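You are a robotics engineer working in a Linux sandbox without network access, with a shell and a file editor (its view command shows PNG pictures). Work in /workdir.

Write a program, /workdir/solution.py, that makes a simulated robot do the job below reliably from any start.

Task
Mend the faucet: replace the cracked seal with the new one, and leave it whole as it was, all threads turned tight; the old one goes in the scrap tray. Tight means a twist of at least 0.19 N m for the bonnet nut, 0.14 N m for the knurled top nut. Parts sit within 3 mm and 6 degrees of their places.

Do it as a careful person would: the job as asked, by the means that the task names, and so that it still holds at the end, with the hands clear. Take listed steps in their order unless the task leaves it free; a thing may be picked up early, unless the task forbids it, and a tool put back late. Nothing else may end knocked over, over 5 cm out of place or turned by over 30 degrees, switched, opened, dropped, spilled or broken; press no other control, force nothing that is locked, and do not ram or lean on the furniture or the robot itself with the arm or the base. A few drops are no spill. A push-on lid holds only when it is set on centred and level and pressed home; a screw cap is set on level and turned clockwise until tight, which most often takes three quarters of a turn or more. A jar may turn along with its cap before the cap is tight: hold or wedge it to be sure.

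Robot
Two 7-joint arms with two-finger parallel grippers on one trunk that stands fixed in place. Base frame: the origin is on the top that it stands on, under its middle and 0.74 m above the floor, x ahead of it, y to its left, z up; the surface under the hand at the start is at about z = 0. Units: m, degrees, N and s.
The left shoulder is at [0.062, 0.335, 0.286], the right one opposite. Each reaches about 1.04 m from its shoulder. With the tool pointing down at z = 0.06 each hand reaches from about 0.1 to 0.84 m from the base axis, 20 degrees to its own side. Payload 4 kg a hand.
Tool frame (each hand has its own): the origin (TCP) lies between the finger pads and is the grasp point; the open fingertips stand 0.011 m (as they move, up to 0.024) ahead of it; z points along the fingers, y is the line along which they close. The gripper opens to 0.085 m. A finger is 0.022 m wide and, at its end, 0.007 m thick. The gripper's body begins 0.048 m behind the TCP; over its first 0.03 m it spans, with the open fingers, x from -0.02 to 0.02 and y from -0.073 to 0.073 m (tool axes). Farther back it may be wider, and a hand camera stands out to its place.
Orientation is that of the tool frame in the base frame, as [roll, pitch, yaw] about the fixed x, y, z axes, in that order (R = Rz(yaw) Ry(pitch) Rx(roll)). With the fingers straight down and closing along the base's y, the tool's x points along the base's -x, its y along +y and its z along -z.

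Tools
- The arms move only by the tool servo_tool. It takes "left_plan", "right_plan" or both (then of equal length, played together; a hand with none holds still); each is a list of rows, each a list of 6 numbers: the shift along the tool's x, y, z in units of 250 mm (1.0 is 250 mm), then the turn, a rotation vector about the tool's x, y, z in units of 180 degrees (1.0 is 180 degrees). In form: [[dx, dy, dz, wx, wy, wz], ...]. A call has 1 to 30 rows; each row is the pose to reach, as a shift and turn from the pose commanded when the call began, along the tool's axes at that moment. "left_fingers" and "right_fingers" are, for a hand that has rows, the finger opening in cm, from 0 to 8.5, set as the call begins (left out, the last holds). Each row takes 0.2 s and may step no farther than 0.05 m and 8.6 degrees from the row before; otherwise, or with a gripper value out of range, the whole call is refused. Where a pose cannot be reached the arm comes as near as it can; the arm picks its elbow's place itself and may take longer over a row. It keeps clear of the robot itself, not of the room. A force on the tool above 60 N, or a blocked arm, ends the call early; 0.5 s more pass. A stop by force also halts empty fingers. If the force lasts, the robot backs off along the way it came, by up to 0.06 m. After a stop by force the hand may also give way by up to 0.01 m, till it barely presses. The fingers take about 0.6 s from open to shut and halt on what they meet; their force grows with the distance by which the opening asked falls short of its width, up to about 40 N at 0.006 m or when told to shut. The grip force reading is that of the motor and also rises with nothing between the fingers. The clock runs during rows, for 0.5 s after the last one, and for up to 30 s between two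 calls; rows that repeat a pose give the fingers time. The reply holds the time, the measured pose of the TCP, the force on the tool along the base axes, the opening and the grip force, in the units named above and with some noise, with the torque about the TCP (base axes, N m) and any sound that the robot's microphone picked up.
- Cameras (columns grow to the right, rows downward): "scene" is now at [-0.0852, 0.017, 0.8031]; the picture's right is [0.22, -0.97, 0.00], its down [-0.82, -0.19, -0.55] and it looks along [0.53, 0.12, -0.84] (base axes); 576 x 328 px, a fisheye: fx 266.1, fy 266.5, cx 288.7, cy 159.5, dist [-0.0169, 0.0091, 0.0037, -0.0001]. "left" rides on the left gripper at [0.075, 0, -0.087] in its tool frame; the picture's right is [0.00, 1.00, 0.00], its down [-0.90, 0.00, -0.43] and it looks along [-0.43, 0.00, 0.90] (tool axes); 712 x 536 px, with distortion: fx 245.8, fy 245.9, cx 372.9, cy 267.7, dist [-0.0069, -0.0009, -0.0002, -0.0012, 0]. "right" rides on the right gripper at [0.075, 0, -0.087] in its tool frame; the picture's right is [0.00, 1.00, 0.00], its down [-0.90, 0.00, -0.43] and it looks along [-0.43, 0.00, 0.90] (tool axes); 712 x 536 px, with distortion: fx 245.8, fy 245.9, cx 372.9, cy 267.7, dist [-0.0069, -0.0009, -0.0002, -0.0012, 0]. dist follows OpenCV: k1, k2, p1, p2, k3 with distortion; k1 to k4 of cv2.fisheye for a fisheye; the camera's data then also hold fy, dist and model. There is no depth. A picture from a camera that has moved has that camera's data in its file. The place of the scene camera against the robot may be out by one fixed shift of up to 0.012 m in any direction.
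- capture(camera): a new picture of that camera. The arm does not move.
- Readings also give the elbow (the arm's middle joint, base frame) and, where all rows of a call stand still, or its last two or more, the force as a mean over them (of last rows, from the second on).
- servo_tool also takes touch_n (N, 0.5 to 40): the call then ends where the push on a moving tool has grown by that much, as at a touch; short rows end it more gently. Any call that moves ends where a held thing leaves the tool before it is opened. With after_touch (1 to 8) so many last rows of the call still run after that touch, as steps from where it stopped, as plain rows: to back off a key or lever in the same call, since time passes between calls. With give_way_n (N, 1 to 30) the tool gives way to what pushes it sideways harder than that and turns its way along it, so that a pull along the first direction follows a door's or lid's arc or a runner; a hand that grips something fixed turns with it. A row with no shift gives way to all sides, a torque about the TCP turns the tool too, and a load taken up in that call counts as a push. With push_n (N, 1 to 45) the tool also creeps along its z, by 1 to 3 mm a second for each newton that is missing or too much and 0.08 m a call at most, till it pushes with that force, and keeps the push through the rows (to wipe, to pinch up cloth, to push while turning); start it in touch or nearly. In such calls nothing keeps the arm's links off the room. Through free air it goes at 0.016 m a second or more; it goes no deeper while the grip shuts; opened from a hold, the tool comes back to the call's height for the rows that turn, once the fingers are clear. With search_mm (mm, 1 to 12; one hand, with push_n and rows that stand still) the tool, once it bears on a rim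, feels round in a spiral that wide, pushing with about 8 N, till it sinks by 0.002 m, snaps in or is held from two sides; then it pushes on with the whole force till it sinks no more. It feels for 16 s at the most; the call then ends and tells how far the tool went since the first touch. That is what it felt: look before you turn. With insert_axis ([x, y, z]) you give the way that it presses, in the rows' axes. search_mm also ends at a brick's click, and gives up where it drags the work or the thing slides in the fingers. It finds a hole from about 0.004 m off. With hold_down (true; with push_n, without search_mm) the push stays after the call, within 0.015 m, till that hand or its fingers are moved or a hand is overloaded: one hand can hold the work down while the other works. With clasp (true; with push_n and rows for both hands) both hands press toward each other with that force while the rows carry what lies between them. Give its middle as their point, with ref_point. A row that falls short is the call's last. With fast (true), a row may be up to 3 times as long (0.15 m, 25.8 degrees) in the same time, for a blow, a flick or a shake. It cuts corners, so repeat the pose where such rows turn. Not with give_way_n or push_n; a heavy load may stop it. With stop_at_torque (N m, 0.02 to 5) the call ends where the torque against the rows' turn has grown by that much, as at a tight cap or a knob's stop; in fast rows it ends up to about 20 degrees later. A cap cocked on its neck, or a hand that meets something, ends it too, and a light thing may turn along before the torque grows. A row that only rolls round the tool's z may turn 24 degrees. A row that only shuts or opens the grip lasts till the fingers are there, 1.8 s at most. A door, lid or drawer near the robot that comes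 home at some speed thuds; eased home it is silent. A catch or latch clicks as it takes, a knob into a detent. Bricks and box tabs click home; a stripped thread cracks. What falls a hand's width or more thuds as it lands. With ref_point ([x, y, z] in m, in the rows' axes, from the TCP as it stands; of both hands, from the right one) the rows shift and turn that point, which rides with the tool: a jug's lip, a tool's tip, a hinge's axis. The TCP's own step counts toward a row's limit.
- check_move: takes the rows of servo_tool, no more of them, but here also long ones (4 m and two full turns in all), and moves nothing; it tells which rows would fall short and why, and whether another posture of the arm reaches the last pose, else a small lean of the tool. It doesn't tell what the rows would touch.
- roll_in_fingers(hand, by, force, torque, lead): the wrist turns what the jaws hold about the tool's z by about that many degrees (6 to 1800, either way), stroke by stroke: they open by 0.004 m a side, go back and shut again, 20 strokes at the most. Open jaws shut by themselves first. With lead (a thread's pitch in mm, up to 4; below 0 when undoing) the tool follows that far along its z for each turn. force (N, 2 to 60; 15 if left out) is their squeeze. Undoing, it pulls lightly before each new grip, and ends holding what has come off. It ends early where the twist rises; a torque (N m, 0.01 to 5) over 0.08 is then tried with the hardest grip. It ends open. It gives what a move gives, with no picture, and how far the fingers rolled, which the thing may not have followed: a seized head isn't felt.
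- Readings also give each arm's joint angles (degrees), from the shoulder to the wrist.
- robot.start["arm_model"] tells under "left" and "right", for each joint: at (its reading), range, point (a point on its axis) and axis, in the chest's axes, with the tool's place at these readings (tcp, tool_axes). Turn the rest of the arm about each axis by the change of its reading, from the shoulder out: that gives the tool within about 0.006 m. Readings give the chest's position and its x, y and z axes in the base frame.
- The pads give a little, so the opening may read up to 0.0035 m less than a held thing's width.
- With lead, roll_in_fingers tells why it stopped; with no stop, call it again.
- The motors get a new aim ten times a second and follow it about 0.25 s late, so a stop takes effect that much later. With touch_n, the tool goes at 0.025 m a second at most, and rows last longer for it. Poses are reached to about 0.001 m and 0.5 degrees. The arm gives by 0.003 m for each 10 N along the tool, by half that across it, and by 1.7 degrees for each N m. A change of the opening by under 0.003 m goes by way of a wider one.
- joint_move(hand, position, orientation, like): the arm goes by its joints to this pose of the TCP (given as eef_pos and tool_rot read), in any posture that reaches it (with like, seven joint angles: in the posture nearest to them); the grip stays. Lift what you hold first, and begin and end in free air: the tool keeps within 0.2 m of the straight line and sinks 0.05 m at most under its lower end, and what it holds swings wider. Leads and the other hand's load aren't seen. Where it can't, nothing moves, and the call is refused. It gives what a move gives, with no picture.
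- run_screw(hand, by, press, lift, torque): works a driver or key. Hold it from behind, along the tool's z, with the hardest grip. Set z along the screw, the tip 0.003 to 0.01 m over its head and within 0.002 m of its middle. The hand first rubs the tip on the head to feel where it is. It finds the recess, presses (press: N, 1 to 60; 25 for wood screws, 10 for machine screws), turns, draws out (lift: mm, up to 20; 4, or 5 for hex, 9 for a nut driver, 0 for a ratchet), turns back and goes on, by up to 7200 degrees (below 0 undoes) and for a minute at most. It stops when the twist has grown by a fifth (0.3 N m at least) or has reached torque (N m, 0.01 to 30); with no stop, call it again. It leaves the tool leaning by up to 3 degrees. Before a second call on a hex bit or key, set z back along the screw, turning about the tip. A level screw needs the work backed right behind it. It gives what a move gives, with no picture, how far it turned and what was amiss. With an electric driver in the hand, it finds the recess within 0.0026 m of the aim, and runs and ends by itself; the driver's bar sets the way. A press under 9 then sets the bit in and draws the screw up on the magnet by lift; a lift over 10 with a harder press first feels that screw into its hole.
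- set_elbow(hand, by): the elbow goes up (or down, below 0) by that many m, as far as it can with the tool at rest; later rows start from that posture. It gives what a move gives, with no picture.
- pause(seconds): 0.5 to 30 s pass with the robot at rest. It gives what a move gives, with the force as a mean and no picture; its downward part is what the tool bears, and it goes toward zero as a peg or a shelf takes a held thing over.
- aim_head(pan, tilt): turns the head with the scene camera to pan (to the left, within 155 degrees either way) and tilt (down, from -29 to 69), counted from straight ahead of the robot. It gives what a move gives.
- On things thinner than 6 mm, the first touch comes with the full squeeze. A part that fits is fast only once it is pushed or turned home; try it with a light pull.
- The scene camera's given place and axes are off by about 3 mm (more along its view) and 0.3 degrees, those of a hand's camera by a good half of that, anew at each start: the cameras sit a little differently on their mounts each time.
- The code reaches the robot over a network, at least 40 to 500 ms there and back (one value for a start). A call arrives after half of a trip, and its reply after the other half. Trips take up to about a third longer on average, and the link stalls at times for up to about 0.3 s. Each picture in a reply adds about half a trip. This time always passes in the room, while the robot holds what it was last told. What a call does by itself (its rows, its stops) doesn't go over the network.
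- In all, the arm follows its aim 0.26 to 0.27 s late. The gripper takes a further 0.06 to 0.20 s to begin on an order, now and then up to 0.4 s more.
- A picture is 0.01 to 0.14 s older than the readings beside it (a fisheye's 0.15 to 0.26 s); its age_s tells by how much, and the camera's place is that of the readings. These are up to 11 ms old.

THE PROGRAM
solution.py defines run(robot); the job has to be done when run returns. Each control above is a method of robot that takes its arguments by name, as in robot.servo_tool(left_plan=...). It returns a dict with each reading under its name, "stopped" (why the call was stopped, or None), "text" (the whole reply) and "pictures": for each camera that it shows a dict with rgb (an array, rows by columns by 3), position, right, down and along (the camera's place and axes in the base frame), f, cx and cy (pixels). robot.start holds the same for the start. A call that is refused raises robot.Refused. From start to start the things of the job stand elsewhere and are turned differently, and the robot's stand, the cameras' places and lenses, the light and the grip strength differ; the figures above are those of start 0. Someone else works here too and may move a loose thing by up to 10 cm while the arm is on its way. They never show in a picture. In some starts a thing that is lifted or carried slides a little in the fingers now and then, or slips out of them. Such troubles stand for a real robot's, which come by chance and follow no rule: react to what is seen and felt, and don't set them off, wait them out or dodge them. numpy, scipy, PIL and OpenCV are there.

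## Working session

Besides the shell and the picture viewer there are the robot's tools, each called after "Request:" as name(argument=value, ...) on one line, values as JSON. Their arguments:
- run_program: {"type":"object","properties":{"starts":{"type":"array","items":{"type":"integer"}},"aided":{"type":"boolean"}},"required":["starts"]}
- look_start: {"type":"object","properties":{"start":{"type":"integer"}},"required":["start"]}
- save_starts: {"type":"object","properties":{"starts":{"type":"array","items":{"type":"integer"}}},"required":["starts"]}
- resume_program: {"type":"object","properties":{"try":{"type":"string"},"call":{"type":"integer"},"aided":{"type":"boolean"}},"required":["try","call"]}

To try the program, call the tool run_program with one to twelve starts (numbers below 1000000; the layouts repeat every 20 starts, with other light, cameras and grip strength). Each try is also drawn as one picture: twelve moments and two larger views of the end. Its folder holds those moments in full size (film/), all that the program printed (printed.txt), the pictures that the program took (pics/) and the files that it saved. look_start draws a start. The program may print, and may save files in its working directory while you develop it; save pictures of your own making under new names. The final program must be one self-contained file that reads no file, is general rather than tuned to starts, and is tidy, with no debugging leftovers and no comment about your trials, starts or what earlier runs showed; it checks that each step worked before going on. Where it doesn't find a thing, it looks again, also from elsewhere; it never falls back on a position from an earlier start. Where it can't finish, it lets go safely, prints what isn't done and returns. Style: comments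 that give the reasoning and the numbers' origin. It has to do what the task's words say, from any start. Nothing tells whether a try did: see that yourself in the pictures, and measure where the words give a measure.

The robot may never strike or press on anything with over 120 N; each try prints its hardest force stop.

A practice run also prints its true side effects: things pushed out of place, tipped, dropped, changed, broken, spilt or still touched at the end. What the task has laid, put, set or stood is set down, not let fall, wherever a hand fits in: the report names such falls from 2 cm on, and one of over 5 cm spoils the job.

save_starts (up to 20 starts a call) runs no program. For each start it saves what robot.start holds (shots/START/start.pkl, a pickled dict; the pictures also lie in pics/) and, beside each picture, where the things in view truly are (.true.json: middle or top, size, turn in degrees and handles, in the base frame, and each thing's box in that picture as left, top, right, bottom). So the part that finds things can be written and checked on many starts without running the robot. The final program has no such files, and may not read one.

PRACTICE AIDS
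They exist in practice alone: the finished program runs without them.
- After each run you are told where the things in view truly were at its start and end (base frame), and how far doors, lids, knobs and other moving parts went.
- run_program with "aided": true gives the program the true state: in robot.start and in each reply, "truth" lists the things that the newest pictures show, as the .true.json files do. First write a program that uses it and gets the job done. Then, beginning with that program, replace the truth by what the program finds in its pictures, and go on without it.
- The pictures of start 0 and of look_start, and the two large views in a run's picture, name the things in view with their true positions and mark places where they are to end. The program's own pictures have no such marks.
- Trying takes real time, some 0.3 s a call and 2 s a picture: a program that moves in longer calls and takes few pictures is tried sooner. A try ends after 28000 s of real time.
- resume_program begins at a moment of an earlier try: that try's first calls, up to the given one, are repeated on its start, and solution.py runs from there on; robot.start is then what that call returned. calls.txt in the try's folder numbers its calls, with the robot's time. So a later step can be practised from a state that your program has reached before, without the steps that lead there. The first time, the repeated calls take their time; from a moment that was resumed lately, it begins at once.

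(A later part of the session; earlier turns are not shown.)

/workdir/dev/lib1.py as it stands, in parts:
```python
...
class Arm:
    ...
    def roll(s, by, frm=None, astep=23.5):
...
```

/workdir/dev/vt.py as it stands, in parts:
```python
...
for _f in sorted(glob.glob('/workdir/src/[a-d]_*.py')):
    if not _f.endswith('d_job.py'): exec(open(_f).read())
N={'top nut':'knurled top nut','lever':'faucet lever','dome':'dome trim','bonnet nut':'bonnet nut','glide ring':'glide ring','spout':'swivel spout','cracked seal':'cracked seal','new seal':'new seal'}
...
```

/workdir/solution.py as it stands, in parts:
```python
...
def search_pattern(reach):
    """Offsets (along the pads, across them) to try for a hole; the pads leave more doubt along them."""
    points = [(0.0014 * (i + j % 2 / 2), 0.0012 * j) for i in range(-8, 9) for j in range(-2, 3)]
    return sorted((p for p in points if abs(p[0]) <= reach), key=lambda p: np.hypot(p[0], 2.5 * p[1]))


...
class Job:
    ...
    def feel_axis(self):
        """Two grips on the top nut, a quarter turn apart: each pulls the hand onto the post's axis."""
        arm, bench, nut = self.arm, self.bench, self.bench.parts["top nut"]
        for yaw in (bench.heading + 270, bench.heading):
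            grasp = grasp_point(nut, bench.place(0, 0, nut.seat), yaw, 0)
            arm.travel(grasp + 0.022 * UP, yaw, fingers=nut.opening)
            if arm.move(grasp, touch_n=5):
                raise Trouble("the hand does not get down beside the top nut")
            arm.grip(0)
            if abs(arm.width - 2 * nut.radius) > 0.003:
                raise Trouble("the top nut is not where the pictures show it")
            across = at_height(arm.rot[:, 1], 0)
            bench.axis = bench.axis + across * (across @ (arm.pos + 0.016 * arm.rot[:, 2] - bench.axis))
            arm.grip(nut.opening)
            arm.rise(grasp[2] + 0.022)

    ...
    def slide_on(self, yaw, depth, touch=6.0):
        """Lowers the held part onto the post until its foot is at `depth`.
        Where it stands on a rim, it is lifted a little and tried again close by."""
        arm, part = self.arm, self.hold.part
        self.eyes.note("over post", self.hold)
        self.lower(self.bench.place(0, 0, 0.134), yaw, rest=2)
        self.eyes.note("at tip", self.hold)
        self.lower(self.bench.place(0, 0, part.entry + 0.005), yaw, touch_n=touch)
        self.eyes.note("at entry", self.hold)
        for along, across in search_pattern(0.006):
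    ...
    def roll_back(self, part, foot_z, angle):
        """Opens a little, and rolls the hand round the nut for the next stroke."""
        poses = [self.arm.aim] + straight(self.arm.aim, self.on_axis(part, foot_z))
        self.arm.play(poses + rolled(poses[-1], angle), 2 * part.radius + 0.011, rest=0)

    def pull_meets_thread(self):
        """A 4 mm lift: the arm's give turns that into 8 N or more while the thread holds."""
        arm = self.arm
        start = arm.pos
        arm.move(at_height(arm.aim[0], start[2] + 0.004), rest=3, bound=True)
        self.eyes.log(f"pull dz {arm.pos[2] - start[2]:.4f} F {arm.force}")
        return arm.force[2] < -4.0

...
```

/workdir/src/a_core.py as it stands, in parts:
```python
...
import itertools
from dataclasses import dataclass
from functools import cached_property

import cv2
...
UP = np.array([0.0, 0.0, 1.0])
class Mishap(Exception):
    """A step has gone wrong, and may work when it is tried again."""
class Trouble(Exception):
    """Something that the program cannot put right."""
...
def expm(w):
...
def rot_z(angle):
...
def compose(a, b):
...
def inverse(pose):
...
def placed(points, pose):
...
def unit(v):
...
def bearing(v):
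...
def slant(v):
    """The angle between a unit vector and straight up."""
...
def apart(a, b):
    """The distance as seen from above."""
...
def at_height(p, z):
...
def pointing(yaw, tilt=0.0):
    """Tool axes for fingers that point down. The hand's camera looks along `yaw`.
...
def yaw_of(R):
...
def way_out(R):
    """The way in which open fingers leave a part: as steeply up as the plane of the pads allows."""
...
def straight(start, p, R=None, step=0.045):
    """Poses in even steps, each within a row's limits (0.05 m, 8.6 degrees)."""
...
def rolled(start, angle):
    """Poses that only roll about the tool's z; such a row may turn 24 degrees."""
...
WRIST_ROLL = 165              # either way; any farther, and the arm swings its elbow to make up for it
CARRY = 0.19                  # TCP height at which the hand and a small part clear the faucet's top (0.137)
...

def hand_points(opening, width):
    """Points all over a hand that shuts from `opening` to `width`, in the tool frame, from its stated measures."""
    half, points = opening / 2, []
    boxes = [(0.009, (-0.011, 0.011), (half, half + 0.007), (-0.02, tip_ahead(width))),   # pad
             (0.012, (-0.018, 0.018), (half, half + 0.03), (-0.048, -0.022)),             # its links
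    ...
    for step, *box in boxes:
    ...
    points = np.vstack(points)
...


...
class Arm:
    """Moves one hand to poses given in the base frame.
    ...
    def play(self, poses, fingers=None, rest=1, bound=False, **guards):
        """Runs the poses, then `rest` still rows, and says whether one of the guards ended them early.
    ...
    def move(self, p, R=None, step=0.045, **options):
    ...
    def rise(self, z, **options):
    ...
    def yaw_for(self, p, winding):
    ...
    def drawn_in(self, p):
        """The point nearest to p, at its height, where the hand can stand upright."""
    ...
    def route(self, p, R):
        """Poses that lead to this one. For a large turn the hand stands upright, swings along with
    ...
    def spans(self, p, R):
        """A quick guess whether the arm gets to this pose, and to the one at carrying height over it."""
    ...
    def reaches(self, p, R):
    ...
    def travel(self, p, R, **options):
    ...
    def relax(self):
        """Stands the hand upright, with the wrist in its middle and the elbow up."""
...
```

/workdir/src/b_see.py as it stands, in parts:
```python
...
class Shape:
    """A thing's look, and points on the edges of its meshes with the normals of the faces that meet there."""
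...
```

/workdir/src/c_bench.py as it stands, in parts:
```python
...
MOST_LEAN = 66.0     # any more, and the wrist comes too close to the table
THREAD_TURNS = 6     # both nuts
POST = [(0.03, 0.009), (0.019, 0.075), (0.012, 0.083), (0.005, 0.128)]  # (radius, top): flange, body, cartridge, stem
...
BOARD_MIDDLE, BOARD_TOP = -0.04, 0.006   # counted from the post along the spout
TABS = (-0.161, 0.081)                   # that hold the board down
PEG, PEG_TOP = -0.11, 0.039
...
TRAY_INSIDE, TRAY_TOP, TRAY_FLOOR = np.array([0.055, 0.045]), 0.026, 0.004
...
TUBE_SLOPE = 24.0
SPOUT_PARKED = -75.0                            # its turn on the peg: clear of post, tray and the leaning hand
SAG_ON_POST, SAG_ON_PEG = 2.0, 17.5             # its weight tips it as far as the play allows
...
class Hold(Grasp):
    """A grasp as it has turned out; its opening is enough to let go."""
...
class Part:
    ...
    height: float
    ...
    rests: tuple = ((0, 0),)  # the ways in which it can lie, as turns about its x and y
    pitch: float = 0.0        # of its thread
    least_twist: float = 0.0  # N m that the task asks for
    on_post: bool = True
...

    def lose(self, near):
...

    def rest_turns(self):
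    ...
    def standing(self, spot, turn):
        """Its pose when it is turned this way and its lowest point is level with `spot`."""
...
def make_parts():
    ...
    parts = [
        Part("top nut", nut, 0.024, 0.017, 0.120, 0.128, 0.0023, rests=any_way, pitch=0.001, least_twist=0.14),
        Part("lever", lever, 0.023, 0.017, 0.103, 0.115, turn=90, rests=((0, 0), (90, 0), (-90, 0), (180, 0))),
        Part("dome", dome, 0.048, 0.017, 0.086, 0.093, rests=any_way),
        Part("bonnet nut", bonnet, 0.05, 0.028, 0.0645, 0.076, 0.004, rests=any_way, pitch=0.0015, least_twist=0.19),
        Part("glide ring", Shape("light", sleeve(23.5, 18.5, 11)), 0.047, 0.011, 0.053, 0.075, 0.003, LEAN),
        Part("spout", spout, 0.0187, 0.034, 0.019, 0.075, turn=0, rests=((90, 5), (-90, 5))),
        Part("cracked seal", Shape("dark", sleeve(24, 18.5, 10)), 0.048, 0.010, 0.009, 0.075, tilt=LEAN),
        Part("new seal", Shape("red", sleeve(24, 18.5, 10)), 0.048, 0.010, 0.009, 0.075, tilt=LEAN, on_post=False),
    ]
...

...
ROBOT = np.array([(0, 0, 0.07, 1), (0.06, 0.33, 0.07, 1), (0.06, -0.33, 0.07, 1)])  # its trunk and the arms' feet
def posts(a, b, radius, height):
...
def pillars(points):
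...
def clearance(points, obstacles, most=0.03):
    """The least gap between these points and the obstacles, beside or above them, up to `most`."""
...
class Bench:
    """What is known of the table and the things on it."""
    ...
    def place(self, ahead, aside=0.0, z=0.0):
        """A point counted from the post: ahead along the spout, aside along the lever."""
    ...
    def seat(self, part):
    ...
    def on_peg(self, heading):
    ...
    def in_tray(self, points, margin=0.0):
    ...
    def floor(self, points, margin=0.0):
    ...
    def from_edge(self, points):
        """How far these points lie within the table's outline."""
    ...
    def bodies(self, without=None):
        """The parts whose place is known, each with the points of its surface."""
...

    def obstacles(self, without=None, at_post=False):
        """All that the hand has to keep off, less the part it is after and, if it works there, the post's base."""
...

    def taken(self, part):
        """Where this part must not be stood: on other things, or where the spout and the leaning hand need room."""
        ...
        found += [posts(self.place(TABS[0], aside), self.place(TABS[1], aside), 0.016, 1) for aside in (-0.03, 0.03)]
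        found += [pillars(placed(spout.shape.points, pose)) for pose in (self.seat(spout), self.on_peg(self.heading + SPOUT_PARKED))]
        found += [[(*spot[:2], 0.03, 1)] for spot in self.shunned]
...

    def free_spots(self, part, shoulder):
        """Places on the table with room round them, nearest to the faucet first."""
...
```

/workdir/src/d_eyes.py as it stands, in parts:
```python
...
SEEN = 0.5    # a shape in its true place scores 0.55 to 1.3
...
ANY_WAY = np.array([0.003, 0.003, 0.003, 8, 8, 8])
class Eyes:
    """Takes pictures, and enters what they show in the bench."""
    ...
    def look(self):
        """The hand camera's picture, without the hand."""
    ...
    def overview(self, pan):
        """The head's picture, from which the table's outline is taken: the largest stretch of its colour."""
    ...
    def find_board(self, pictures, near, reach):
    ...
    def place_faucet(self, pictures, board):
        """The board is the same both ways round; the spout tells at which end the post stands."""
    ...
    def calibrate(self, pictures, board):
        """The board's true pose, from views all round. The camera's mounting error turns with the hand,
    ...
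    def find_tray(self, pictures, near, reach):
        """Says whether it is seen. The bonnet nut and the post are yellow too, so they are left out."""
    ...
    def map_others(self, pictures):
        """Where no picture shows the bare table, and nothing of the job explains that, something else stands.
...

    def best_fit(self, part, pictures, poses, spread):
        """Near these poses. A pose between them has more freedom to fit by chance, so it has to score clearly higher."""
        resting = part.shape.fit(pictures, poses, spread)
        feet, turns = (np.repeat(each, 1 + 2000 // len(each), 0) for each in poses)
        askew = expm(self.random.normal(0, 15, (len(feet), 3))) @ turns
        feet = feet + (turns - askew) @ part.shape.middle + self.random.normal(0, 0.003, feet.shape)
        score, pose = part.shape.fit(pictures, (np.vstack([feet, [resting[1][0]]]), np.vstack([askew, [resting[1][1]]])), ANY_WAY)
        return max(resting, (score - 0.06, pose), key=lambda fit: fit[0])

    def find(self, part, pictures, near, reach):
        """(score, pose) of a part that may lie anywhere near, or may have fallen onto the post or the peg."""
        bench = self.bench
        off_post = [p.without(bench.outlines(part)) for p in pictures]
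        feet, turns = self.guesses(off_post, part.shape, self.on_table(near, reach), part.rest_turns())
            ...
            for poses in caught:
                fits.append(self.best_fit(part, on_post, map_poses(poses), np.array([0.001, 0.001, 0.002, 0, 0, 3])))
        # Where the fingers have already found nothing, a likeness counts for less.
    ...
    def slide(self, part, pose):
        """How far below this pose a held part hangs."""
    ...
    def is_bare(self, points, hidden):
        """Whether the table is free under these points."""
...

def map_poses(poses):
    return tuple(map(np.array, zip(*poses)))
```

View /workdir/pics/m.png

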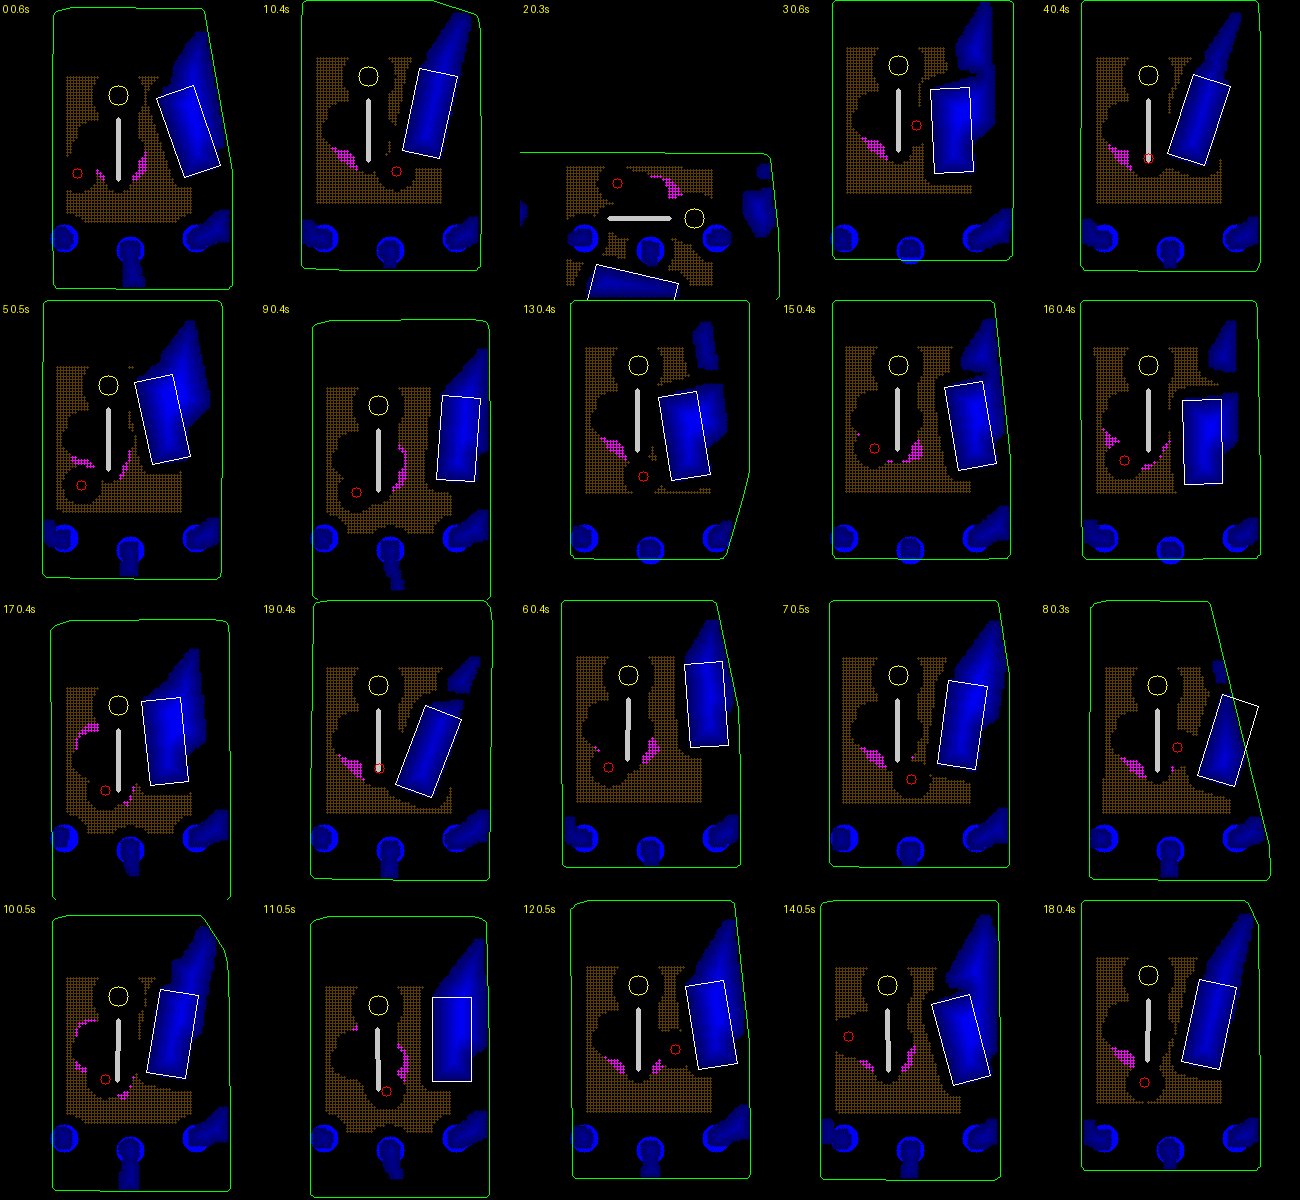

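```bash
cd /workdir; python3 - <<'EOF'
p='/workdir/src/d_eyes.py'; s=open(p).read()
a=s.index("    def best_fit("); b=s.index("    def find(self")
s=s[:a]+'''    def best_fit(self, part, pictures, poses, spread):
        """The best of these ways to rest, unless a leaning pose near them, which has more
        freedom to fit by chance, scores clearly higher."""
        score, pose = part.shape.fit(pictures, poses, spread)
        feet, turns = (np.repeat(each, 1 + 2000 // len(each), 0) for each in poses)
        leaning = expm(self.random.normal(0, 15, (len(feet), 3))) @ turns
        feet = feet + (turns - leaning) @ part.shape.middle + self.random.normal(0, 0.003, feet.shape)
        leaning_score, leaning = part.shape.fit(pictures, (np.vstack([feet, [pose[0]]]), np.vstack([leaning, [pose[1]]])), ANY_WAY)
        if leaning_score > score + 0.06 and leaning[1][2] @ pose[1][2] < np.cos(np.radians(6)):
            return leaning_score - 0.06, leaning
        return score, pose

'''+s[b:]
s=s.replace("map_poses(poses)","tuple(map(np.array, zip(*poses)))")
s=s[:s.index("\n\ndef map_poses")]
open(p,'w').write(s)
EOF
cat > src/e_hand.py <<'EOF'


# ---------------------------------------------------------------- picking up and setting down

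APPROACH = 0.032   # the last stretch to a grasp goes by touch; it is as long as the tallest part is high


def hole_search(step, count):
    """Offsets (along the pads, across them) to try for a hole; the pads leave more doubt along them."""
    points = [step * np.array([i + j % 2 / 2, 0.86 * j, 0]) for i in range(-5, 6) for j in range(-2, 3)]
    return sorted(points, key=lambda p: np.hypot(p[0], 2.5 * p[1]))[:count]


def turns_near(angle):
    return [angle + turn for turn in sorted(range(-165, 181, 15), key=abs)]


def alike(part, pose, yaw):
    """The poses that come to the same: a round part can be counted as turned any way, best toward `yaw`."""
    if part.turn is not None:
        return [pose]
    return [(pose[0], pose[1] @ rot_z(angle)) for angle in turns_near(yaw - bearing(pose[1][:, 0]))]


@dataclass
class Plan:
    """A part's pose, and the hand's pose for a grasp on it."""
    pose: tuple
    grasp: Grasp
    hand: tuple


class Handler:
    """Finds, picks up, carries and sets down the parts."""

    def __init__(self, robot):
        self.arm, self.bench = Arm(robot, "left"), Bench()
        self.eyes = Eyes(robot, self.arm, self.bench)

    # ------------------------------------------------------------ planning

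    def stance(self, part, pose, grasp, obstacles):
        """(gap to the obstacles, plan), with the hand drawn back as far as the floor needs; None if that fails.
        An open hand may give up 40 % of the part's height; a held part may be let go 14 mm above its place."""
        p, R = compose(pose, grasp.pose)
        if slant(-R[:, 2]) > MOST_LEAN or not self.arm.spans(p, R):
            return None
        out, leeway = (UP, 0.014) if grasp is self.arm.hold else (way_out(R), min(0.01, 0.4 * part.height))
        points = placed(hand_points(grasp.opening, grasp.width), (p, R))
        back = max(0, (self.bench.floor(points, 0.002) + 0.0015 - points[:, 2]).max()) / out[2]
        if back > leeway:
            return None
        gap = clearance(np.vstack([points + out * back, points + out * APPROACH]), obstacles, 0.012)
        return gap - back / 2, Plan(pose, grasp, (p + out * back, R))

    def choose(self, part, poses, grasps, least_gap=0.002):
        """A plan with the first of the grasps that has room and reach at one of the poses, or None.
        Room counts first, then level pads, then the poses' order."""
        obstacles = self.bench.obstacles(part, poses[0][0])
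        for grasp in grasps:
            options = filter(None, (self.stance(part, pose, grasp, obstacles) for pose in poses))
            options = sorted(options, key=lambda option: (-round(option[0], 3), round(abs(option[1].hand[1][2, 1]), 1)))
            for gap, plan in options[:4]:
                if gap >= least_gap and self.arm.reaches(*plan.hand):
                    return plan
        return None

    def serving(self, part, poses, grasps):
        """Those of the grasps with which the part can be brought to one of the poses."""
        return [grasp for grasp in grasps if self.choose(part, poses, [grasp], -0.002)]

    # ------------------------------------------------------------ moving about

    def held_pose(self):
        return compose((self.arm.pos, self.arm.rot), inverse(self.arm.hold.pose))

    def held_height(self):
        return self.held_pose()[0][2]

    def bring(self, foot, turn, step=0.045, **options):
        """Moves the held part straight to this pose."""
        return self.arm.move(*compose((foot, turn), self.arm.hold.pose), step, **options)

    def hop(self, p, R, **options):
        """Goes up and across to the pose over this one, as high as the hand and its load need on the way."""
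        arm, points = self.arm, hand_points(0.085, 0)
        if arm.hold:
            points = np.vstack([points, placed(arm.hold.part.shape.points, inverse(arm.hold.pose))])
        if arm.aim[0][2] < CARRY - 0.005:
            arm.rise(CARRY)
        goal = at_height(p, max(p[2], CARRY))
        swept = np.vstack([placed(points[::3], pose) for pose in arm.route(goal, R)])
        obstacles = self.bench.obstacles()[len(ROBOT):]  # the arm keeps off the robot by itself
        extra = next((z for z in np.arange(0, 0.16, 0.02) if clearance(swept + z * UP, obstacles) > 0.012), 0.16)
        if extra:
            arm.rise(arm.aim[0][2] + extra)
        arm.travel(goal + extra * UP, R, **options)

    # ------------------------------------------------------------ looking for a part

    def views(self, p):
        """Three pictures from above this point, a third of a turn apart."""
        arm, pictures = self.arm, []
        p = arm.drawn_in(p)
        for winding in (-125, 0, 125)[::1 if arm.winding() < 0 else -1]:
            self.hop(p, pointing(arm.yaw_for(p, winding)), fingers=0.085, rest=2)
            pictures.append(self.eyes.look())
        return pictures

    def search(self, part):
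        """Looks where the part was lost, then from higher up all round. What shows far off is looked at again close by."""
        round_about = [(part.lost_at + 0.25 * rot_z(angle)[:, 0], 0.3) for angle in range(0, 360, 90)]
        for centre, height in [(part.lost_at, CARRY), (part.lost_at, 0.3)] + round_about:
            if self.bench.from_edge(centre) < -0.1:
                continue
            score, pose = self.eyes.find(part, self.views(at_height(centre, height)), centre, 1.3 * height)
            middle = at_height(placed(part.shape.middle, pose), 0)
            if score > 0.8 * SEEN and (height > CARRY or apart(middle, centre) > 0.07):
                score, pose = self.eyes.find(part, self.views(at_height(middle, CARRY)), middle, 0.1)
            if score > SEEN:
                part.pose = pose
                return
        raise Trouble(f"the {part.name} is nowhere to be seen")

    # ------------------------------------------------------------ taking

    def grip(self, part, grasps, yaw):
        """Shuts the fingers on a part, with the first of the grasps that has room."""
        arm, just_found = self.arm, not (part.on_post or part.pose)
        if just_found:
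            self.search(part)
        poses = alike(part, self.bench.seat(part) if part.on_post else part.pose, yaw)
        # In a tight place the fingers may still get down, as they go by touch.
        plan = self.choose(part, poses, grasps) or self.choose(part, poses, grasps, -0.005)
        if not plan:
            raise Mishap("the hand has no room at it")
        (p, R), approach = plan.hand, APPROACH * way_out(plan.hand[1])
        self.hop(p + approach, R, fingers=plan.grasp.opening)
        if not (part.on_post or just_found):
            arm.move(p + approach + 0.04 * UP, rest=2)
            p, R = compose(self.eyes.confirm(part), (p, R))
        arm.move(p + approach, R, rest=2)
        blocked = arm.move(p, touch_n=5) and np.linalg.norm(arm.pos - p) > 0.003
        if not blocked:
            arm.grip(0)
        if blocked or abs(arm.width - plan.grasp.width) > 0.0035:
            part.missed += (plan.pose[0],)
            raise Mishap("the fingers do not get round it")
        # The pads have centred the part between them; along them it stays where it was.
        in_part = compose(compose(inverse(plan.pose), plan.hand), (R.T @ (arm.pos - p) * [1, 0, 1], np.eye(3)))
        arm.hold = Hold(in_part, min(plan.grasp.opening, arm.width + 0.009), arm.width, part, plan.grasp)
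        part.pose, part.missed = None, ()

    def lift(self):
        """Lifts the held part by touch, till no post or peg guides it any more. A part that only sags is levelled."""
        arm, part = self.arm, self.arm.hold.part
        foot, turn = compose(arm.aim, inverse(arm.hold.pose))
        at_post = apart(foot, self.bench.axis) < 0.02
        height = max(part.entry, foot[2]) + 0.006 if at_post else foot[2] + 0.035
        part.on_post = self.bring(at_height(foot, height), rot_z(bearing(turn[:, 0])) if slant(turn[:, 2]) < 4 else turn, touch_n=15)
        if part.on_post:
            part.on_post = at_post
            raise Mishap("it is caught")

    # ------------------------------------------------------------ giving up

    def let_go(self):
        """Opens and draws back; gives the pose in which the part was left."""
        arm, pose = self.arm, self.held_pose()
        opening, arm.hold = arm.hold.opening, None
        arm.grip(opening)
        arm.move(arm.aim[0] + APPROACH * way_out(arm.rot))
        return pose

    def set_down(self, plan):
        """Lowers the held part until it stands on what is under it, and lets go. One that tips over is looked for later."""
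        arm, part, p = self.arm, self.arm.hold.part, plan.hand[0]
        arm.move(p + 0.022 * UP)
        arm.move(p + 0.003 * UP, touch_n=5)
        arm.move(p - 0.004 * UP, step=0.0015, touch_n=3)
        foot, _ = self.let_go()
        part.lose(foot)
        if slant(plan.pose[1][:, 2]) < 1:
            part.pose = at_height(foot, plan.pose[0][2]), plan.pose[1]

    def feel_into(self, centre, turn, inside, touch, offsets):
        """Lowers the held part's foot to `inside`. Where it stands on a rim, it is lifted a little and tried close by."""
        for offset in offsets:
            aim = centre + rot_z(yaw_of(self.arm.rot)) @ offset
            if offset.any():
                self.bring(at_height(aim, self.held_height() + 0.003), turn)
            self.bring(at_height(aim, inside), turn, 0.00025 * touch, touch_n=touch)
            if self.held_height() < inside + 0.0035:
                return
        raise Mishap("its hole does not find the way")

    def peg_poses(self, spout):
        """The level spout on its peg, at the headings at which it would hang clear of all else, best first."""
        bench = self.bench
        obstacles = np.vstack([bench.obstacles(spout, bench.place(PEG)), posts(bench.axis, bench.place(0, -0.14), 0.03, 1)])
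        headings = [bench.heading + turn for turn in SPOUT_PARKED]
        return [(bench.place(PEG, 0, BOARD_TOP + 0.002), rot_z(heading)) for heading in headings
                if clearance(placed(spout.shape.points, bench.on_peg(heading)), obstacles) > 0.008]

    def hang_on_peg(self, plan):
        arm, spout, (foot, turn) = self.arm, self.arm.hold.part, compose(plan.hand, inverse(self.arm.hold.pose))
        self.hop(*plan.hand)
        self.bring(at_height(foot, PEG_TOP + 0.02), turn, rest=2)
        self.bring(at_height(foot, PEG_TOP + 0.002), turn, touch_n=3)
        self.feel_into(foot, turn, PEG_TOP - 0.01, 3, hole_search(0.005, 9))  # it has 4.7 mm of play
        self.bring(at_height(self.held_pose()[0], foot[2] + 0.001), turn, touch_n=3)
        self.bring(at_height(self.held_pose()[0], foot[2] - 0.003), turn, 0.001, touch_n=3)
        self.let_go()
        spout.pose = self.bench.on_peg(bearing(turn[:, 0]))

    def park(self, turn, next_grasps):
        """Sets the held part down, turned this way or about the vertical from it,
        on a free spot where the hand can come back to it with one of `next_grasps`."""
        arm, bench, hold, part = self.arm, self.bench, self.arm.hold, self.arm.hold.part
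        yaws = turns_near(yaw_of(arm.aim[1]) - yaw_of(turn @ hold.pose[1]))
        taken = bench.taken(part)
        for spot in bench.free_spots(part, arm.shoulder)[:200:4]:
            poses = [part.standing(spot, rot_z(yaw) @ turn) for yaw in yaws]
            poses = [pose for pose in poses if bench.has_room(placed(part.shape.points, pose), taken)]
            if next_grasps and hold.kind not in next_grasps:
                poses = [pose for pose in poses if self.has_stance(part, pose, next_grasps)]
            plan = poses and self.choose(part, poses, [hold], 0.005)
            if not plan:
                continue
            self.hop(*plan.hand)
            if self.eyes.is_bare(placed(part.shape.points, plan.pose), placed(part.shape.points, self.held_pose())):
                return self.set_down(plan)
            bench.shunned.append(spot)
            return self.park(turn, next_grasps)
        raise Trouble(f"there is no free spot for the {part.name}")

    def has_stance(self, part, pose, grasps):
        obstacles = self.bench.obstacles(part, pose[0])
        return any((self.stance(part, pose, grasp, obstacles) or [0])[0] > 0.005 for grasp in grasps)

    def stow(self, next_grasps):
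        """Puts the held part away as upright as the hand can: the spout on its peg, the others on the table.
        A part that had to be gripped from below tips the rest of the way by itself, or is gripped once more."""
        hold, part = self.arm.hold, self.arm.hold.part
        back = -hold.pose[1][:, 2]
        if part.name == "spout":
            poses = self.peg_poses(part)
            plan = poses and self.choose(part, poses, [hold], -0.002)
            if plan:
                return self.hang_on_peg(plan)
            turning = [grasp for grasp in part.other_grasps if slant(-grasp.pose[1][:, 2]) < MOST_LEAN - 3]
            return self.park(max(part.rest_turns(), key=lambda turn: turn[2] @ back), turning)
        tip = max(0, slant(back) - MOST_LEAN + 2)
        self.park(expm(tip * unit(np.cross(back, UP))), [] if tip else next_grasps)
EOF
cat > src/f_job.py <<'EOF'


# ---------------------------------------------------------------- the job

STROKE = 150        # a stroke rolls the wrist this far to either side of its middle
FIRST_STROKE = 232  # a full call of rows that also shift
ATTEMPTS = 12


class Job(Handler):
    def __init__(self, robot):
        super().__init__(robot)
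        self.idle_arm = Arm(robot, "right")
        self.attempt = 0

    # ------------------------------------------------------------ getting to know the place

    def clear_view(self):
        """Both hands go up and to their sides, with the elbows high, out of the head camera's way."""
        for arm in (self.idle_arm, self.arm):
            side = np.sign(arm.shoulder[1])
            arm.rise(max(arm.aim[0][2], 0.40))
            arm.travel(np.array([0.33, 0.33 * side, 0.42]), pointing(90 - 45 * side), fingers=0.085)
            arm.relax()

    def survey(self):
        """The head finds the faucet's board to a centimetre, the hand's camera to a millimetre, and touch does the rest."""
        arm, bench, eyes = self.arm, self.bench, self.eyes
        self.clear_view()
        pan = (0, 30, -30, 70, -70)[self.attempt % 5]
        scene = eyes.overview(pan)
        rough = eyes.find_board([scene], 0.5 * rot_z(pan)[:, 0], 0.6)[0]
        lookout = arm.drawn_in(at_height(rough, 0.3))
        arm.travel(lookout, pointing(arm.yaw_for(lookout, -90)), rest=2)
        pictures = [eyes.look()]
        board = eyes.find_board(pictures, rough, 0.15)
        eyes.place_faucet(pictures, board)
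        over = arm.drawn_in(bench.place(0, 0, CARRY))
        for winding in (-135, -45, 45, 135):
            arm.travel(over, pointing(arm.yaw_for(over, winding)), rest=2)
            pictures.append(eyes.look())
        board = eyes.calibrate(pictures[1:], board)
        eyes.place_faucet(pictures[1:], board)
        scene.position += board[0] - rough
        if not eyes.find_tray(pictures, bench.axis, 0.6):
            raise Mishap("the scrap tray is not in the pictures")
        eyes.map_others(pictures + [scene])
        self.feel_axis()
        seal = bench.parts["new seal"]
        score, seal.pose = eyes.find(seal, pictures[1:], bench.axis, 0.5)
        if score < SEEN:
            seal.lose(bench.axis)
            self.search(seal)

    def feel_axis(self):
        """Two grips on the top nut, a quarter turn apart: each pulls the hand onto the post's axis."""
        arm, bench, nut = self.arm, self.bench, self.bench.parts["top nut"]
        for winding in (STROKE - 90, STROKE):
            self.grip(nut, nut.work_grasps, arm.yaw_for(bench.axis, winding))
            across = at_height(arm.rot[:, 1], 0)
            bench.axis = bench.axis + across * (across @ (arm.pos + 0.016 * arm.rot[:, 2] - bench.axis))
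            self.let_go()

    # ------------------------------------------------------------ threads

    def over_thread(self, foot_z):
        """The hand's pose, at its present yaw, for a nut whose foot is at this height."""
        return compose((self.bench.place(0, 0, foot_z), rot_z(yaw_of(self.arm.aim[1]))), self.arm.hold.kind.pose)

    def stroke(self, foot_z, winding, **guards):
        """Shuts on the nut and rolls to this winding. The arm's give turns a height beside the nut's own into a pull or a push."""
        arm = self.arm
        start = self.over_thread(foot_z)
        return arm.play([arm.aim] * 2 + [start] + rolled(start, winding - arm.winding()), 0, bound=True, **guards)

    def roll_back(self, foot_z, winding):
        """Opens a little, and rolls the hand round the nut for the next stroke."""
        arm = self.arm
        poses = [arm.aim] + straight(arm.aim, *self.over_thread(foot_z))
        arm.play(poses + rolled(poses[-1], winding - arm.winding()), arm.hold.width + 0.012, rest=0)

    def thread_holds(self):
        """A 4 mm lift: the arm's give turns that into 8 N or more while the thread holds."""
        self.arm.rise(self.arm.pos[2] + 0.004, rest=3, bound=True)
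        return self.arm.force[2] < -4

    def unscrew(self, nut):
        turned = 0
        while turned < 2 * THREAD_TURNS * 360:
            turned += self.arm.winding() + STROKE
            foot_z = nut.seat + nut.pitch * min(turned / 360, THREAD_TURNS)
            self.stroke(foot_z, -STROKE)
            if turned > (THREAD_TURNS - 0.3) * 360 and not self.thread_holds():
                return
            self.roll_back(foot_z, STROKE)
        raise Mishap("it does not come loose")

    def screw_in(self, nut):
        """The nut stands on the start of its thread, perhaps off the hand's axis, so the first stroke goes round the post's."""
        arm, axis = self.arm, self.bench.axis
        pressed, R = arm.pos - 0.0015 * UP, arm.aim[1]
        first = [(axis + rot_z(-a) @ (pressed - axis), rot_z(-a) @ R) for a in range(0, FIRST_STROKE + 1, 8)]
        if arm.play(first, rest=0, bound=True, stop_at_torque=0.11) or not self.thread_holds():
            raise Mishap("it does not take its thread")
        nut.on_post, turned = True, FIRST_STROKE
        for _ in range(2 * THREAD_TURNS):
            foot_z = nut.seat + nut.pitch * max(0, THREAD_TURNS - turned / 360)
            self.roll_back(foot_z, -STROKE)
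            if self.stroke(foot_z - nut.pitch, STROKE, stop_at_torque=0.11) and self.tighten(nut):
                return
            turned += arm.winding() + STROKE
        raise Mishap("it does not get tight")

    def tighten(self, nut):
        """Turns on in steps of 4 degrees and reads the twist at rest after each; says whether the nut is tight.
        A reading is good to 0.04 N m, so the aim is twice what the task asks. Weak fingers slip a little below that."""
        arm, twists = self.arm, []
        for _ in range(25):
            if arm.winding() > WRIST_ROLL:
                self.roll_back(nut.seat, 0)
                arm.grip(0)
            arm.play(rolled(arm.aim, 4), rest=3, bound=True)
            twists.append(arm.torque[2])
            if twists[-1] > 2 * nut.least_twist + 0.08 or len(twists) > 1 and np.mean(twists[-2:]) > 2 * nut.least_twist:
                return True
            if len(twists) > 5 and np.mean(twists[-4:]) < 0.06:
                return False
        return np.mean(twists[-8:]) > 1.2 * nut.least_twist

    # ------------------------------------------------------------ onto the post

    def post_poses(self, part):
        """The level part on its seat. A leaning hand comes best from the side away from the lever; a nut's strokes
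        begin with the wrist wound back; spout and lever start 2 degrees ahead, as the nut over them drags them along."""
        bench = self.bench
        yaw = self.arm.yaw_for(bench.axis, -STROKE) if part.pitch else bench.heading + 90
        turn = rot_z(yaw if part.turn is None else bench.heading + part.turn + 2)
        return alike(part, (bench.place(0, 0, part.seat), turn), yaw)[:1 if part.pitch else 7]

    def slide_on(self, part, turn, depth):
        """Lowers the held part onto the post until its foot is at `depth`."""
        bench, touch = self.bench, part.touch
        self.bring(bench.place(0, 0, 0.145), turn, rest=2)
        # The picture tells that to 2 mm; should it mislead, the later attempts go by touch alone.
        if self.attempt < 3 and self.eyes.slide(part, self.held_pose()) > 0.004:
            raise Mishap("it has slid in the fingers")
        self.bring(bench.place(0, 0, part.entry + 0.005), turn, touch_n=touch)
        self.feel_into(bench.axis, turn, max(depth - 0.002, part.entry - 0.006), touch, hole_search(0.0014, 19))
        stalls = 0
        while self.held_height() > depth + 0.0012 and stalls < 3:
            # The post has pulled the hand into line; following it keeps the part from binding.
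            foot = self.held_pose()[0]
            if foot[2] > depth + 0.006:
                self.bring(at_height(foot, depth + 0.004), turn, touch_n=touch * (1.5 + stalls / 2))
            else:
                self.bring(at_height(foot, depth - 0.003), turn, 0.0015, touch_n=touch * (1 + stalls / 2))
            stalls = stalls + 1 if self.held_height() > foot[2] - 0.0005 else 0
        if self.held_height() > depth + 0.004:
            raise Mishap("it does not slide down to its seat")

    # ------------------------------------------------------------ the steps

    def fetch(self, part, wanted, yaw):
        """Takes a part up with one of the wanted grasps; where it lies badly for them, another grasp moves it first."""
        arm, bench = self.arm, self.bench
        if not wanted:
            raise Trouble(f"the hand has no way to bring the {part.name} to its place")
        for _ in range(5):
            if part.on_post:
                grasps = sorted(part.work_grasps, key=lambda grasp: grasp not in wanted)
                self.grip(part, grasps, arm.yaw_for(bench.axis, STROKE) if part.pitch else bench.heading + 90)
                if part.pitch:
                    self.unscrew(part)
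            else:
                self.grip(part, wanted + part.other_grasps, yaw)
            self.lift()
            if arm.hold.kind in wanted:
                return
            self.stow(wanted)
        raise Mishap("it does not come to lie so that it can be gripped")

    def remove(self, part):
        """Takes a part off the faucet and puts it by."""
        bench = self.bench
        if not (part.on_post or part.pose):
            self.search(part)
        if part.pose and bench.is_put_by(part):
            return
        wanted = part.work_grasps
        if part.name == "spout":
            wanted = self.serving(part, self.peg_poses(part), wanted)
        self.fetch(part, wanted, bench.heading + 90)
        self.stow(wanted)

    def tray_poses(self):
        """In its middle, or toward a side where that is out of reach."""
        shifts = [(0, 0, TRAY_FLOOR), (0.018, 0, TRAY_FLOOR), (-0.018, 0, TRAY_FLOOR), (0, 0.01, TRAY_FLOOR), (0, -0.01, TRAY_FLOOR)]
        return [(spot, rot_z(yaw)) for spot in placed(np.array(shifts), self.bench.tray) for yaw in turns_near(self.bench.heading + 90)]

    def scrap(self, seal):
        arm, bench = self.arm, self.bench
        if not (seal.on_post or seal.pose):
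            self.search(seal)
        if seal.pose and bench.in_tray(placed(seal.shape.points, seal.pose), 0.003).all():
            return
        wanted = self.serving(seal, self.tray_poses(), seal.work_grasps + seal.other_grasps)
        self.fetch(seal, wanted, bearing(bench.tray[0] - arm.shoulder) + 180)
        for _ in range(3):
            plan, tray = self.choose(seal, self.tray_poses(), [arm.hold], -0.002), bench.tray[0]
            if not plan:
                break
            self.hop(*plan.hand, rest=2)
            if self.eyes.find_tray([self.eyes.look()], tray, 0.2) and apart(tray, bench.tray[0]) < 0.006:
                self.set_down(plan)
                arm.move(arm.aim[0] + 0.04 * UP, rest=2)
                self.eyes.confirm(seal)
                return
        raise Mishap("the tray is not where it was")

    def install(self, part):
        poses = self.post_poses(part)
        self.fetch(part, self.serving(part, poses, part.work_grasps), bearing(poses[0][1][:, 0]))
        plan = self.choose(part, poses, [self.arm.hold], -0.004)
        if not plan:
            raise Mishap("the hand has no room at the post")
        self.hop(*plan.hand)
        self.slide_on(part, plan.pose[1], part.seat + (THREAD_TURNS * part.pitch + 0.0005 if part.pitch else 0))
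        if part.pitch:
            self.screw_in(part)
        part.on_post = True
        self.let_go()

    def withdraw(self):
        p = self.arm.drawn_in(self.bench.place(0, -0.1, 0.28))
        self.hop(p, pointing(self.arm.yaw_for(p, 0)), fingers=0.085)

    # ------------------------------------------------------------ when a step goes wrong

    def regroup(self, part):
        """Frees the hand: a loose part in it is put by, and the place of any other is no longer trusted."""
        arm = self.arm
        if arm.hold and not arm.hold.part.on_post:
            self.lift()
            self.stow(arm.hold.part.work_grasps)
        else:
            arm.hold = None
            arm.grip(min(0.085, max(arm.width + 0.008, part.width + 0.016 if part else 0.04)))
            arm.move(arm.aim[0] + APPROACH * way_out(arm.rot), touch_n=15)
            if part and part.pose:
                part.lose(part.pose[0])
        arm.rise(max(arm.aim[0][2], CARRY))
        self.arm.relax()

    def persist(self, name, step, *part):
        for self.attempt in range(ATTEMPTS):
            try:
                if self.attempt:
                    self.regroup(*part or [None])
                return step(*part)
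            except (Mishap, self.arm.robot.Refused) as mishap:
                print(f"{name}: {mishap}")
        raise Trouble(f"it went wrong {ATTEMPTS} times")

    def steps(self):
        nut, lever, dome, bonnet, ring, spout, old_seal, new_seal = self.bench.parts.values()
        outer = [nut, lever, dome, bonnet, ring, spout]
        return ([("find the faucet, the tray and the new seal", self.survey)]
                + [(f"take off the {part.name}", self.remove, part) for part in outer]
                + [("put the cracked seal in the tray", self.scrap, old_seal)]
                + [(f"put on the {part.name}", self.install, part) for part in [new_seal] + outer[::-1]]
                + [("take the hand away", self.withdraw)])

    def give_up(self):
        """Leaves the hand empty and clear. What cannot be put by is lowered where it is until it bears on something."""
        arm = self.arm
        with suppress(Mishap, Trouble):
            self.regroup(None)
        with suppress(Mishap):
            if arm.hold:
                arm.rise(0.02, touch_n=4)
                self.let_go()
            arm.rise(max(arm.aim[0][2], CARRY), touch_n=15)


def run(robot):
    job = Job(robot)
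    steps = job.steps()
    for k, step in enumerate(steps):
        try:
            job.persist(*step)
        except Trouble as trouble:
            job.give_up()
            print(f"Stopped, as {trouble}. Not done: {'; '.join(name for name, *_ in steps[k:])}.")
            return
    print("The faucet has its new seal and is whole again; the cracked seal lies in the tray.")
EOF
python3 - <<'EOF'
p='/workdir/src/c_bench.py'; s=open(p).read()
s=s.replace("SPOUT_PARKED = -75.0                            # its turn on the peg: clear of post, tray and the leaning hand",
"SPOUT_PARKED = (-75, -90, -60, -105, 75, 90)    # its turn on the peg, best first: clear of post, tray and the leaning hand")
s=s.replace("self.heading + SPOUT_PARKED))","self.heading + SPOUT_PARKED[0]))")
s=s.replace("    pitch: float = 0.0        # of its thread\n","    touch: float = 6.0        # N with which it is pushed on; more would shift it in the fingers\n    pitch: float = 0.0        # of its thread\n")
s=s.replace("rests=any_way, pitch=0.001,","rests=any_way, touch=4, pitch=0.001,").replace("rests=any_way, pitch=0.0015,","rests=any_way, touch=4, pitch=0.0015,").replace("rests=((90, 5), (-90, 5)))","rests=((90, 5), (-90, 5)), touch=3.5)")
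a=s.index("    def obstacles("); b=s.index("    def taken(")
s=s[:a]+'''    def obstacles(self, without=None, foot=None):
        """All that the hand has to keep off, less the part it is after and what that part, with its foot there, sits on."""
        at_post, at_peg = (foot is not None and apart(foot, self.place(x)) < 0.015 for x in (0, PEG))
        found = [self.others, [(*self.place(x)[:2], 0.014, 0.006) for x in TABS]]
        found.append([(*self.axis[:2], *level) for level in POST[-1 if at_post else 0:]])
        if not at_peg:
            found.append([(*self.place(PEG)[:2], 0.014, PEG_TOP)])
        for part, points in self.bodies(without):
            found.append(pillars(points[apart(points, self.axis) > 0.03] if part.on_post and at_post else points))
        rim = placed(np.array([(1, 1, 0), (1, -1, 0), (-1, -1, 0), (-1, 1, 0)]) * [*TRAY_INSIDE + 0.002, 0], self.tray)
        found += [posts(a, b, 0.004, TRAY_TOP) for a, b in zip(rim, np.roll(rim, 1, 0))]
        return np.vstack(found)

'''+s[b:]
s=s.replace('''    def free_spots(''','''    def has_room(self, points, taken):
        return clearance(points[::4], taken) > 0.02 and self.from_edge(points).min() > 0.04

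    def is_put_by(self, part):
        """Whether a loose part is out of the way: on a free spot, or on the peg."""
        if part.name == "spout" and apart(part.pose[0], self.place(PEG)) < 0.01:
            return True
        return self.has_room(placed(part.shape.points, part.pose), self.taken(part))

    def free_spots(''')
s=s.replace("found += [pillars(placed(spout.shape.points, pose)) for pose in (self.seat(spout), self.on_peg(self.heading + SPOUT_PARKED[0]))]",
"if part is not spout:\n            found += [pillars(placed(spout.shape.points, pose)) for pose in (self.seat(spout), self.on_peg(self.heading + SPOUT_PARKED[0]))]")
open(p,'w').write(s)
p='/workdir/src/a_core.py'; s=open(p).read()
s=s.replace("from dataclasses import dataclass\nfrom functools import cached_property\n","from contextlib import suppress\nfrom dataclasses import dataclass\nfrom functools import cache, cached_property\n")
s=s.replace("def hand_points(","@cache\ndef hand_points(")
open(p,'w').write(s)
EOF
cat > dev/tail.py <<'EOF'


# ================= DEV TAIL =================
import pickle, sys, traceback, time
NAMES={'top nut':'knurled top nut','lever':'faucet lever','dome':'dome trim','bonnet nut':'bonnet nut','glide ring':'glide ring','spout':'swivel spout','cracked seal':'cracked seal','new seal':'new seal'}
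CALLS=[0]; LAST=[{}]; JOB=[None]; TRUTH={}; NPIC=[0]; SAVE=[True]
def stack():
    f=sys._getframe(2); n=[]
    while f:
        c=f.f_code.co_name
        if c not in('wrapped','f','run','_run','persist','<module>','<listcomp>','<genexpr>') and f.f_code.co_filename==stack.__code__.co_filename: n.append(c)
        f=f.f_back
    return '<'.join(n[:5])
def fmt(x):
    if isinstance(x,Part): return x.name
    if isinstance(x,Plan): return f'Plan({fmt(x.pose)} hand yaw {yaw_of(x.hand[1]):.0f} lean {slant(-x.hand[1][:,2]):.0f} back {1000*np.linalg.norm(x.hand[0]-compose(x.pose,x.grasp.pose)[0]):.1f})'
    if isinstance(x,np.ndarray) and x.shape==(3,3): return f'[x{bearing(x[:,0]):.1f} sl{slant(x[:,2]):.0f}]'
    if isinstance(x,np.ndarray) and x.size<=4: return str((1000*x).round(1).tolist())
    if isinstance(x,tuple) and len(x)<=3: return '('+' '.join(map(fmt,x))+')'
    if isinstance(x,(float,np.floating)): return f'{x:.4g}'
    if isinstance(x,(bool,np.bool_,int,str,type(None))): return str(x)
    return '.'
def log(text):
    a=JOB[0].arm if JOB[0] else None
    with open('log.txt','a') as f: f.write(f"c{CALLS[0]} t={LAST[0].get('time_s')} {text}"+(f" | p={fmt(a.pos)} F={a.force.tolist()} w={1000*a.width:.1f} J7={a.last_joint:.0f} el={LAST[0].get('left_elbow',[0,0,0])[2]}" if a else '')+'\n')
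def truth_of(part):
    t=TRUTH.get(NAMES[part.name])
    if not t: return ''
    c=np.array(t['centre'])
    mid={'lever':[0.03,0,0.0085],'spout':[0.0685,0,0.0365]}.get(part.name,[0,0,part.height/2])
    return c,t,np.array(mid)
def versus(part,pose):
    r=truth_of(part)
    if not r or pose is None: return ''
    c,t,mid=r
    return f" ERR {fmt(placed(mid,pose)-c)} true {t['centre']} yaw {t['yaw']} tilt {t['tilt']}"
class Counting:
    def __init__(s,robot): s.r=robot; s.start=robot.start; s.Refused=robot.Refused
    def __getattr__(s,name):
        def f(**kw):
            try: r=getattr(s.r,name)(**kw)
            except s.Refused as e:
                log(f'REFUSED {name} {stack()} {e}'); raise
            CALLS[0]+=1
            if 'time_s' in r and 'left_eef_pos' in r: LAST[0]=r
            if name=='capture':
                TRUTH.clear()
                for t in r.get('truth') or []: TRUTH.setdefault(t['name'],{}).update(t)
                j=JOB[0]; a=j.arm; b=j.bench; NPIC[0]+=1
                if SAVE[0]:
                    c=dict(r['pictures'][kw['camera']]); c['rgb']=cv2.imencode('.png',c['rgb'])[1].tobytes()
                    d=dict(tag=stack(),n=NPIC[0],cam=c,truth=r.get('truth'),p=a.pos,R=a.rot,w=a.width,call=CALLS[0],mount=j.eyes.mount_error,hold=(a.hold.part.name,a.hold.pose) if a.hold else None,
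                        bench=dict(axis=b.axis,heading=b.heading,tray=b.tray,outline=b.outline,others=b.others.astype(np.float32)),parts={k:(p.on_post,p.pose,p.lost_at) for k,p in b.parts.items()})
                    with open('data.pks','ab') as g: pickle.dump(d,g)
                log(f"PIC {NPIC[0]} {stack()}"+(versus(a.hold.part,j.held_pose()) if a.hold else ''))
            else:
                extra=[l for l in r['text'].split('\n') if not l.startswith(('time_s','left_','right_','chest','head pan','left joints allow','right joints allow','stops so')) and 'as much as was asked' not in l and l.strip()]
                if extra and not (name=='check_move' and 'fall short' not in r['text']):
                    with open('log.txt','a') as g: g.write(f'c{CALLS[0]} !! {name} {stack()} '+' | '.join(extra)[:300]+'\n')
            return r
        return f
def trace(cls,name,after=None,before=False):
    inner=getattr(cls,name)
    def wrapped(self,*a,**k):
        if before: log(f"> {name} {' '.join(map(fmt,a))}")
        r=inner(self,*a,**k)
        if not before: log(f"< {name} {' '.join(x for x in map(fmt,a) if x!='.')} = {fmt(r)}"+(after(self,a,r) if after else ''))
        return r
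    setattr(cls,name,wrapped)
_fit=Shape.fit; SCORES=[]
def _logfit(s,*a,**k):
    r=_fit(s,*a,**k); SCORES.append(r); return r
Shape.fit=_logfit
def scores(n): return ' SC '+' '.join(f'{s:.2f}' for s,_ in SCORES[-n:])
for n in('remove','scrap','install','regroup','search','give_up','hang_on_peg','set_down','unscrew'): trace(Job,n,before=True)
trace(Job,'grip',lambda s,a,r:f' {fmt(s.held_pose())} lean {slant(-s.arm.rot[:,2]):.0f} yaw {yaw_of(s.arm.rot):.0f} work {s.arm.hold.kind in a[0].work_grasps}')
for n in('let_go','thread_holds','feel_axis'): trace(Job,n,lambda s,a,r:f' axis {fmt(s.bench.axis)} hd {s.bench.heading:.2f}' if not s.arm.hold and r is None else '')
trace(Job,'tighten',lambda s,a,r:f' T {s.arm.torque[2]}')
trace(Job,'slide_on',lambda s,a,r:f' foot {fmt(s.held_pose())}')
trace(Job,'feel_into',lambda s,a,r:f' foot {fmt(s.held_pose()[0])} taps {TAPS[0]}')
TAPS=[0]; _hs=hole_search
def hole_search(step,count):
    TAPS[0]=0
    for o in _hs(step,count): TAPS[0]+=1; yield o
trace(Eyes,'find',lambda s,a,r:scores(6)+versus(a[0],r[1]))
trace(Eyes,'slide'); trace(Eyes,'is_bare'); trace(Eyes,'find_tray',lambda s,a,r:scores(1)+fmt(s.bench.tray)); trace(Eyes,'find_board',lambda s,a,r:scores(1))
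_confirm=Eyes.confirm
def confirm(s,part):
    old=part.pose
    try: return _confirm(s,part)
    finally: log(f"< confirm {part.name}{scores(1)} off {fmt(SCORES[-1][1][0]-old[0])}{versus(part,SCORES[-1][1])}")
Eyes.confirm=confirm
_print=print
def print(*a): _print(f"[c{CALLS[0]}]",*a); log('PRINT '+' '.join(map(str,a)))
_init=Job.__init__
def init(s,robot): _init(s,robot); JOB[0]=s
Job.__init__=init
_run=run
def run(robot):
    t0=time.process_time()
    try: _run(Counting(robot))
    except Exception:
        log('EXC '+traceback.format_exc()); _print('EXC',traceback.format_exc()[-600:])
    log(f'END cpu {time.process_time()-t0:.0f}')
EOF
cat > dev/build.sh <<'EOF'
#!/bin/bash
# build.sh [final | extra.py]
cd /workdir
if [ "$1" = final ]; then cat src/[a-f]_*.py > solution.py; else cat src/[a-f]_*.py dev/tail.py $1 > solution.py; fi
python3 -m py_compile solution.py && wc -l solution.py
EOF
chmod +x dev/build.sh; dev/build.sh; sed -i "s#\[a-d\]_\*#[a-f]_*#; s#if not _f.endswith('d_job.py'): exec#exec#" dev/vt.py; rm -rf .git; which pyflakes flake8 pylint; python3 -c "import pyflakes" 
```

```text
1543 solution.pyTraceback (most recent call last):
  File "<stdin>", line 17, in <module>
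ValueError: substring not found
which: no pyflakes in (/usr/local/sbin:/usr/local/bin:/usr/sbin:/usr/bin:/sbin:/bin)
which: no flake8 in (/usr/local/sbin:/usr/local/bin:/usr/sbin:/usr/bin:/sbin:/bin)
which: no pylint in (/usr/local/sbin:/usr/local/bin:/usr/sbin:/usr/bin:/sbin:/bin)
Traceback (most recent call last):
  File "<string>", line 1, in <module>
    import pyflakes
ModuleNotFoundError: No module named 'pyflakes'
```

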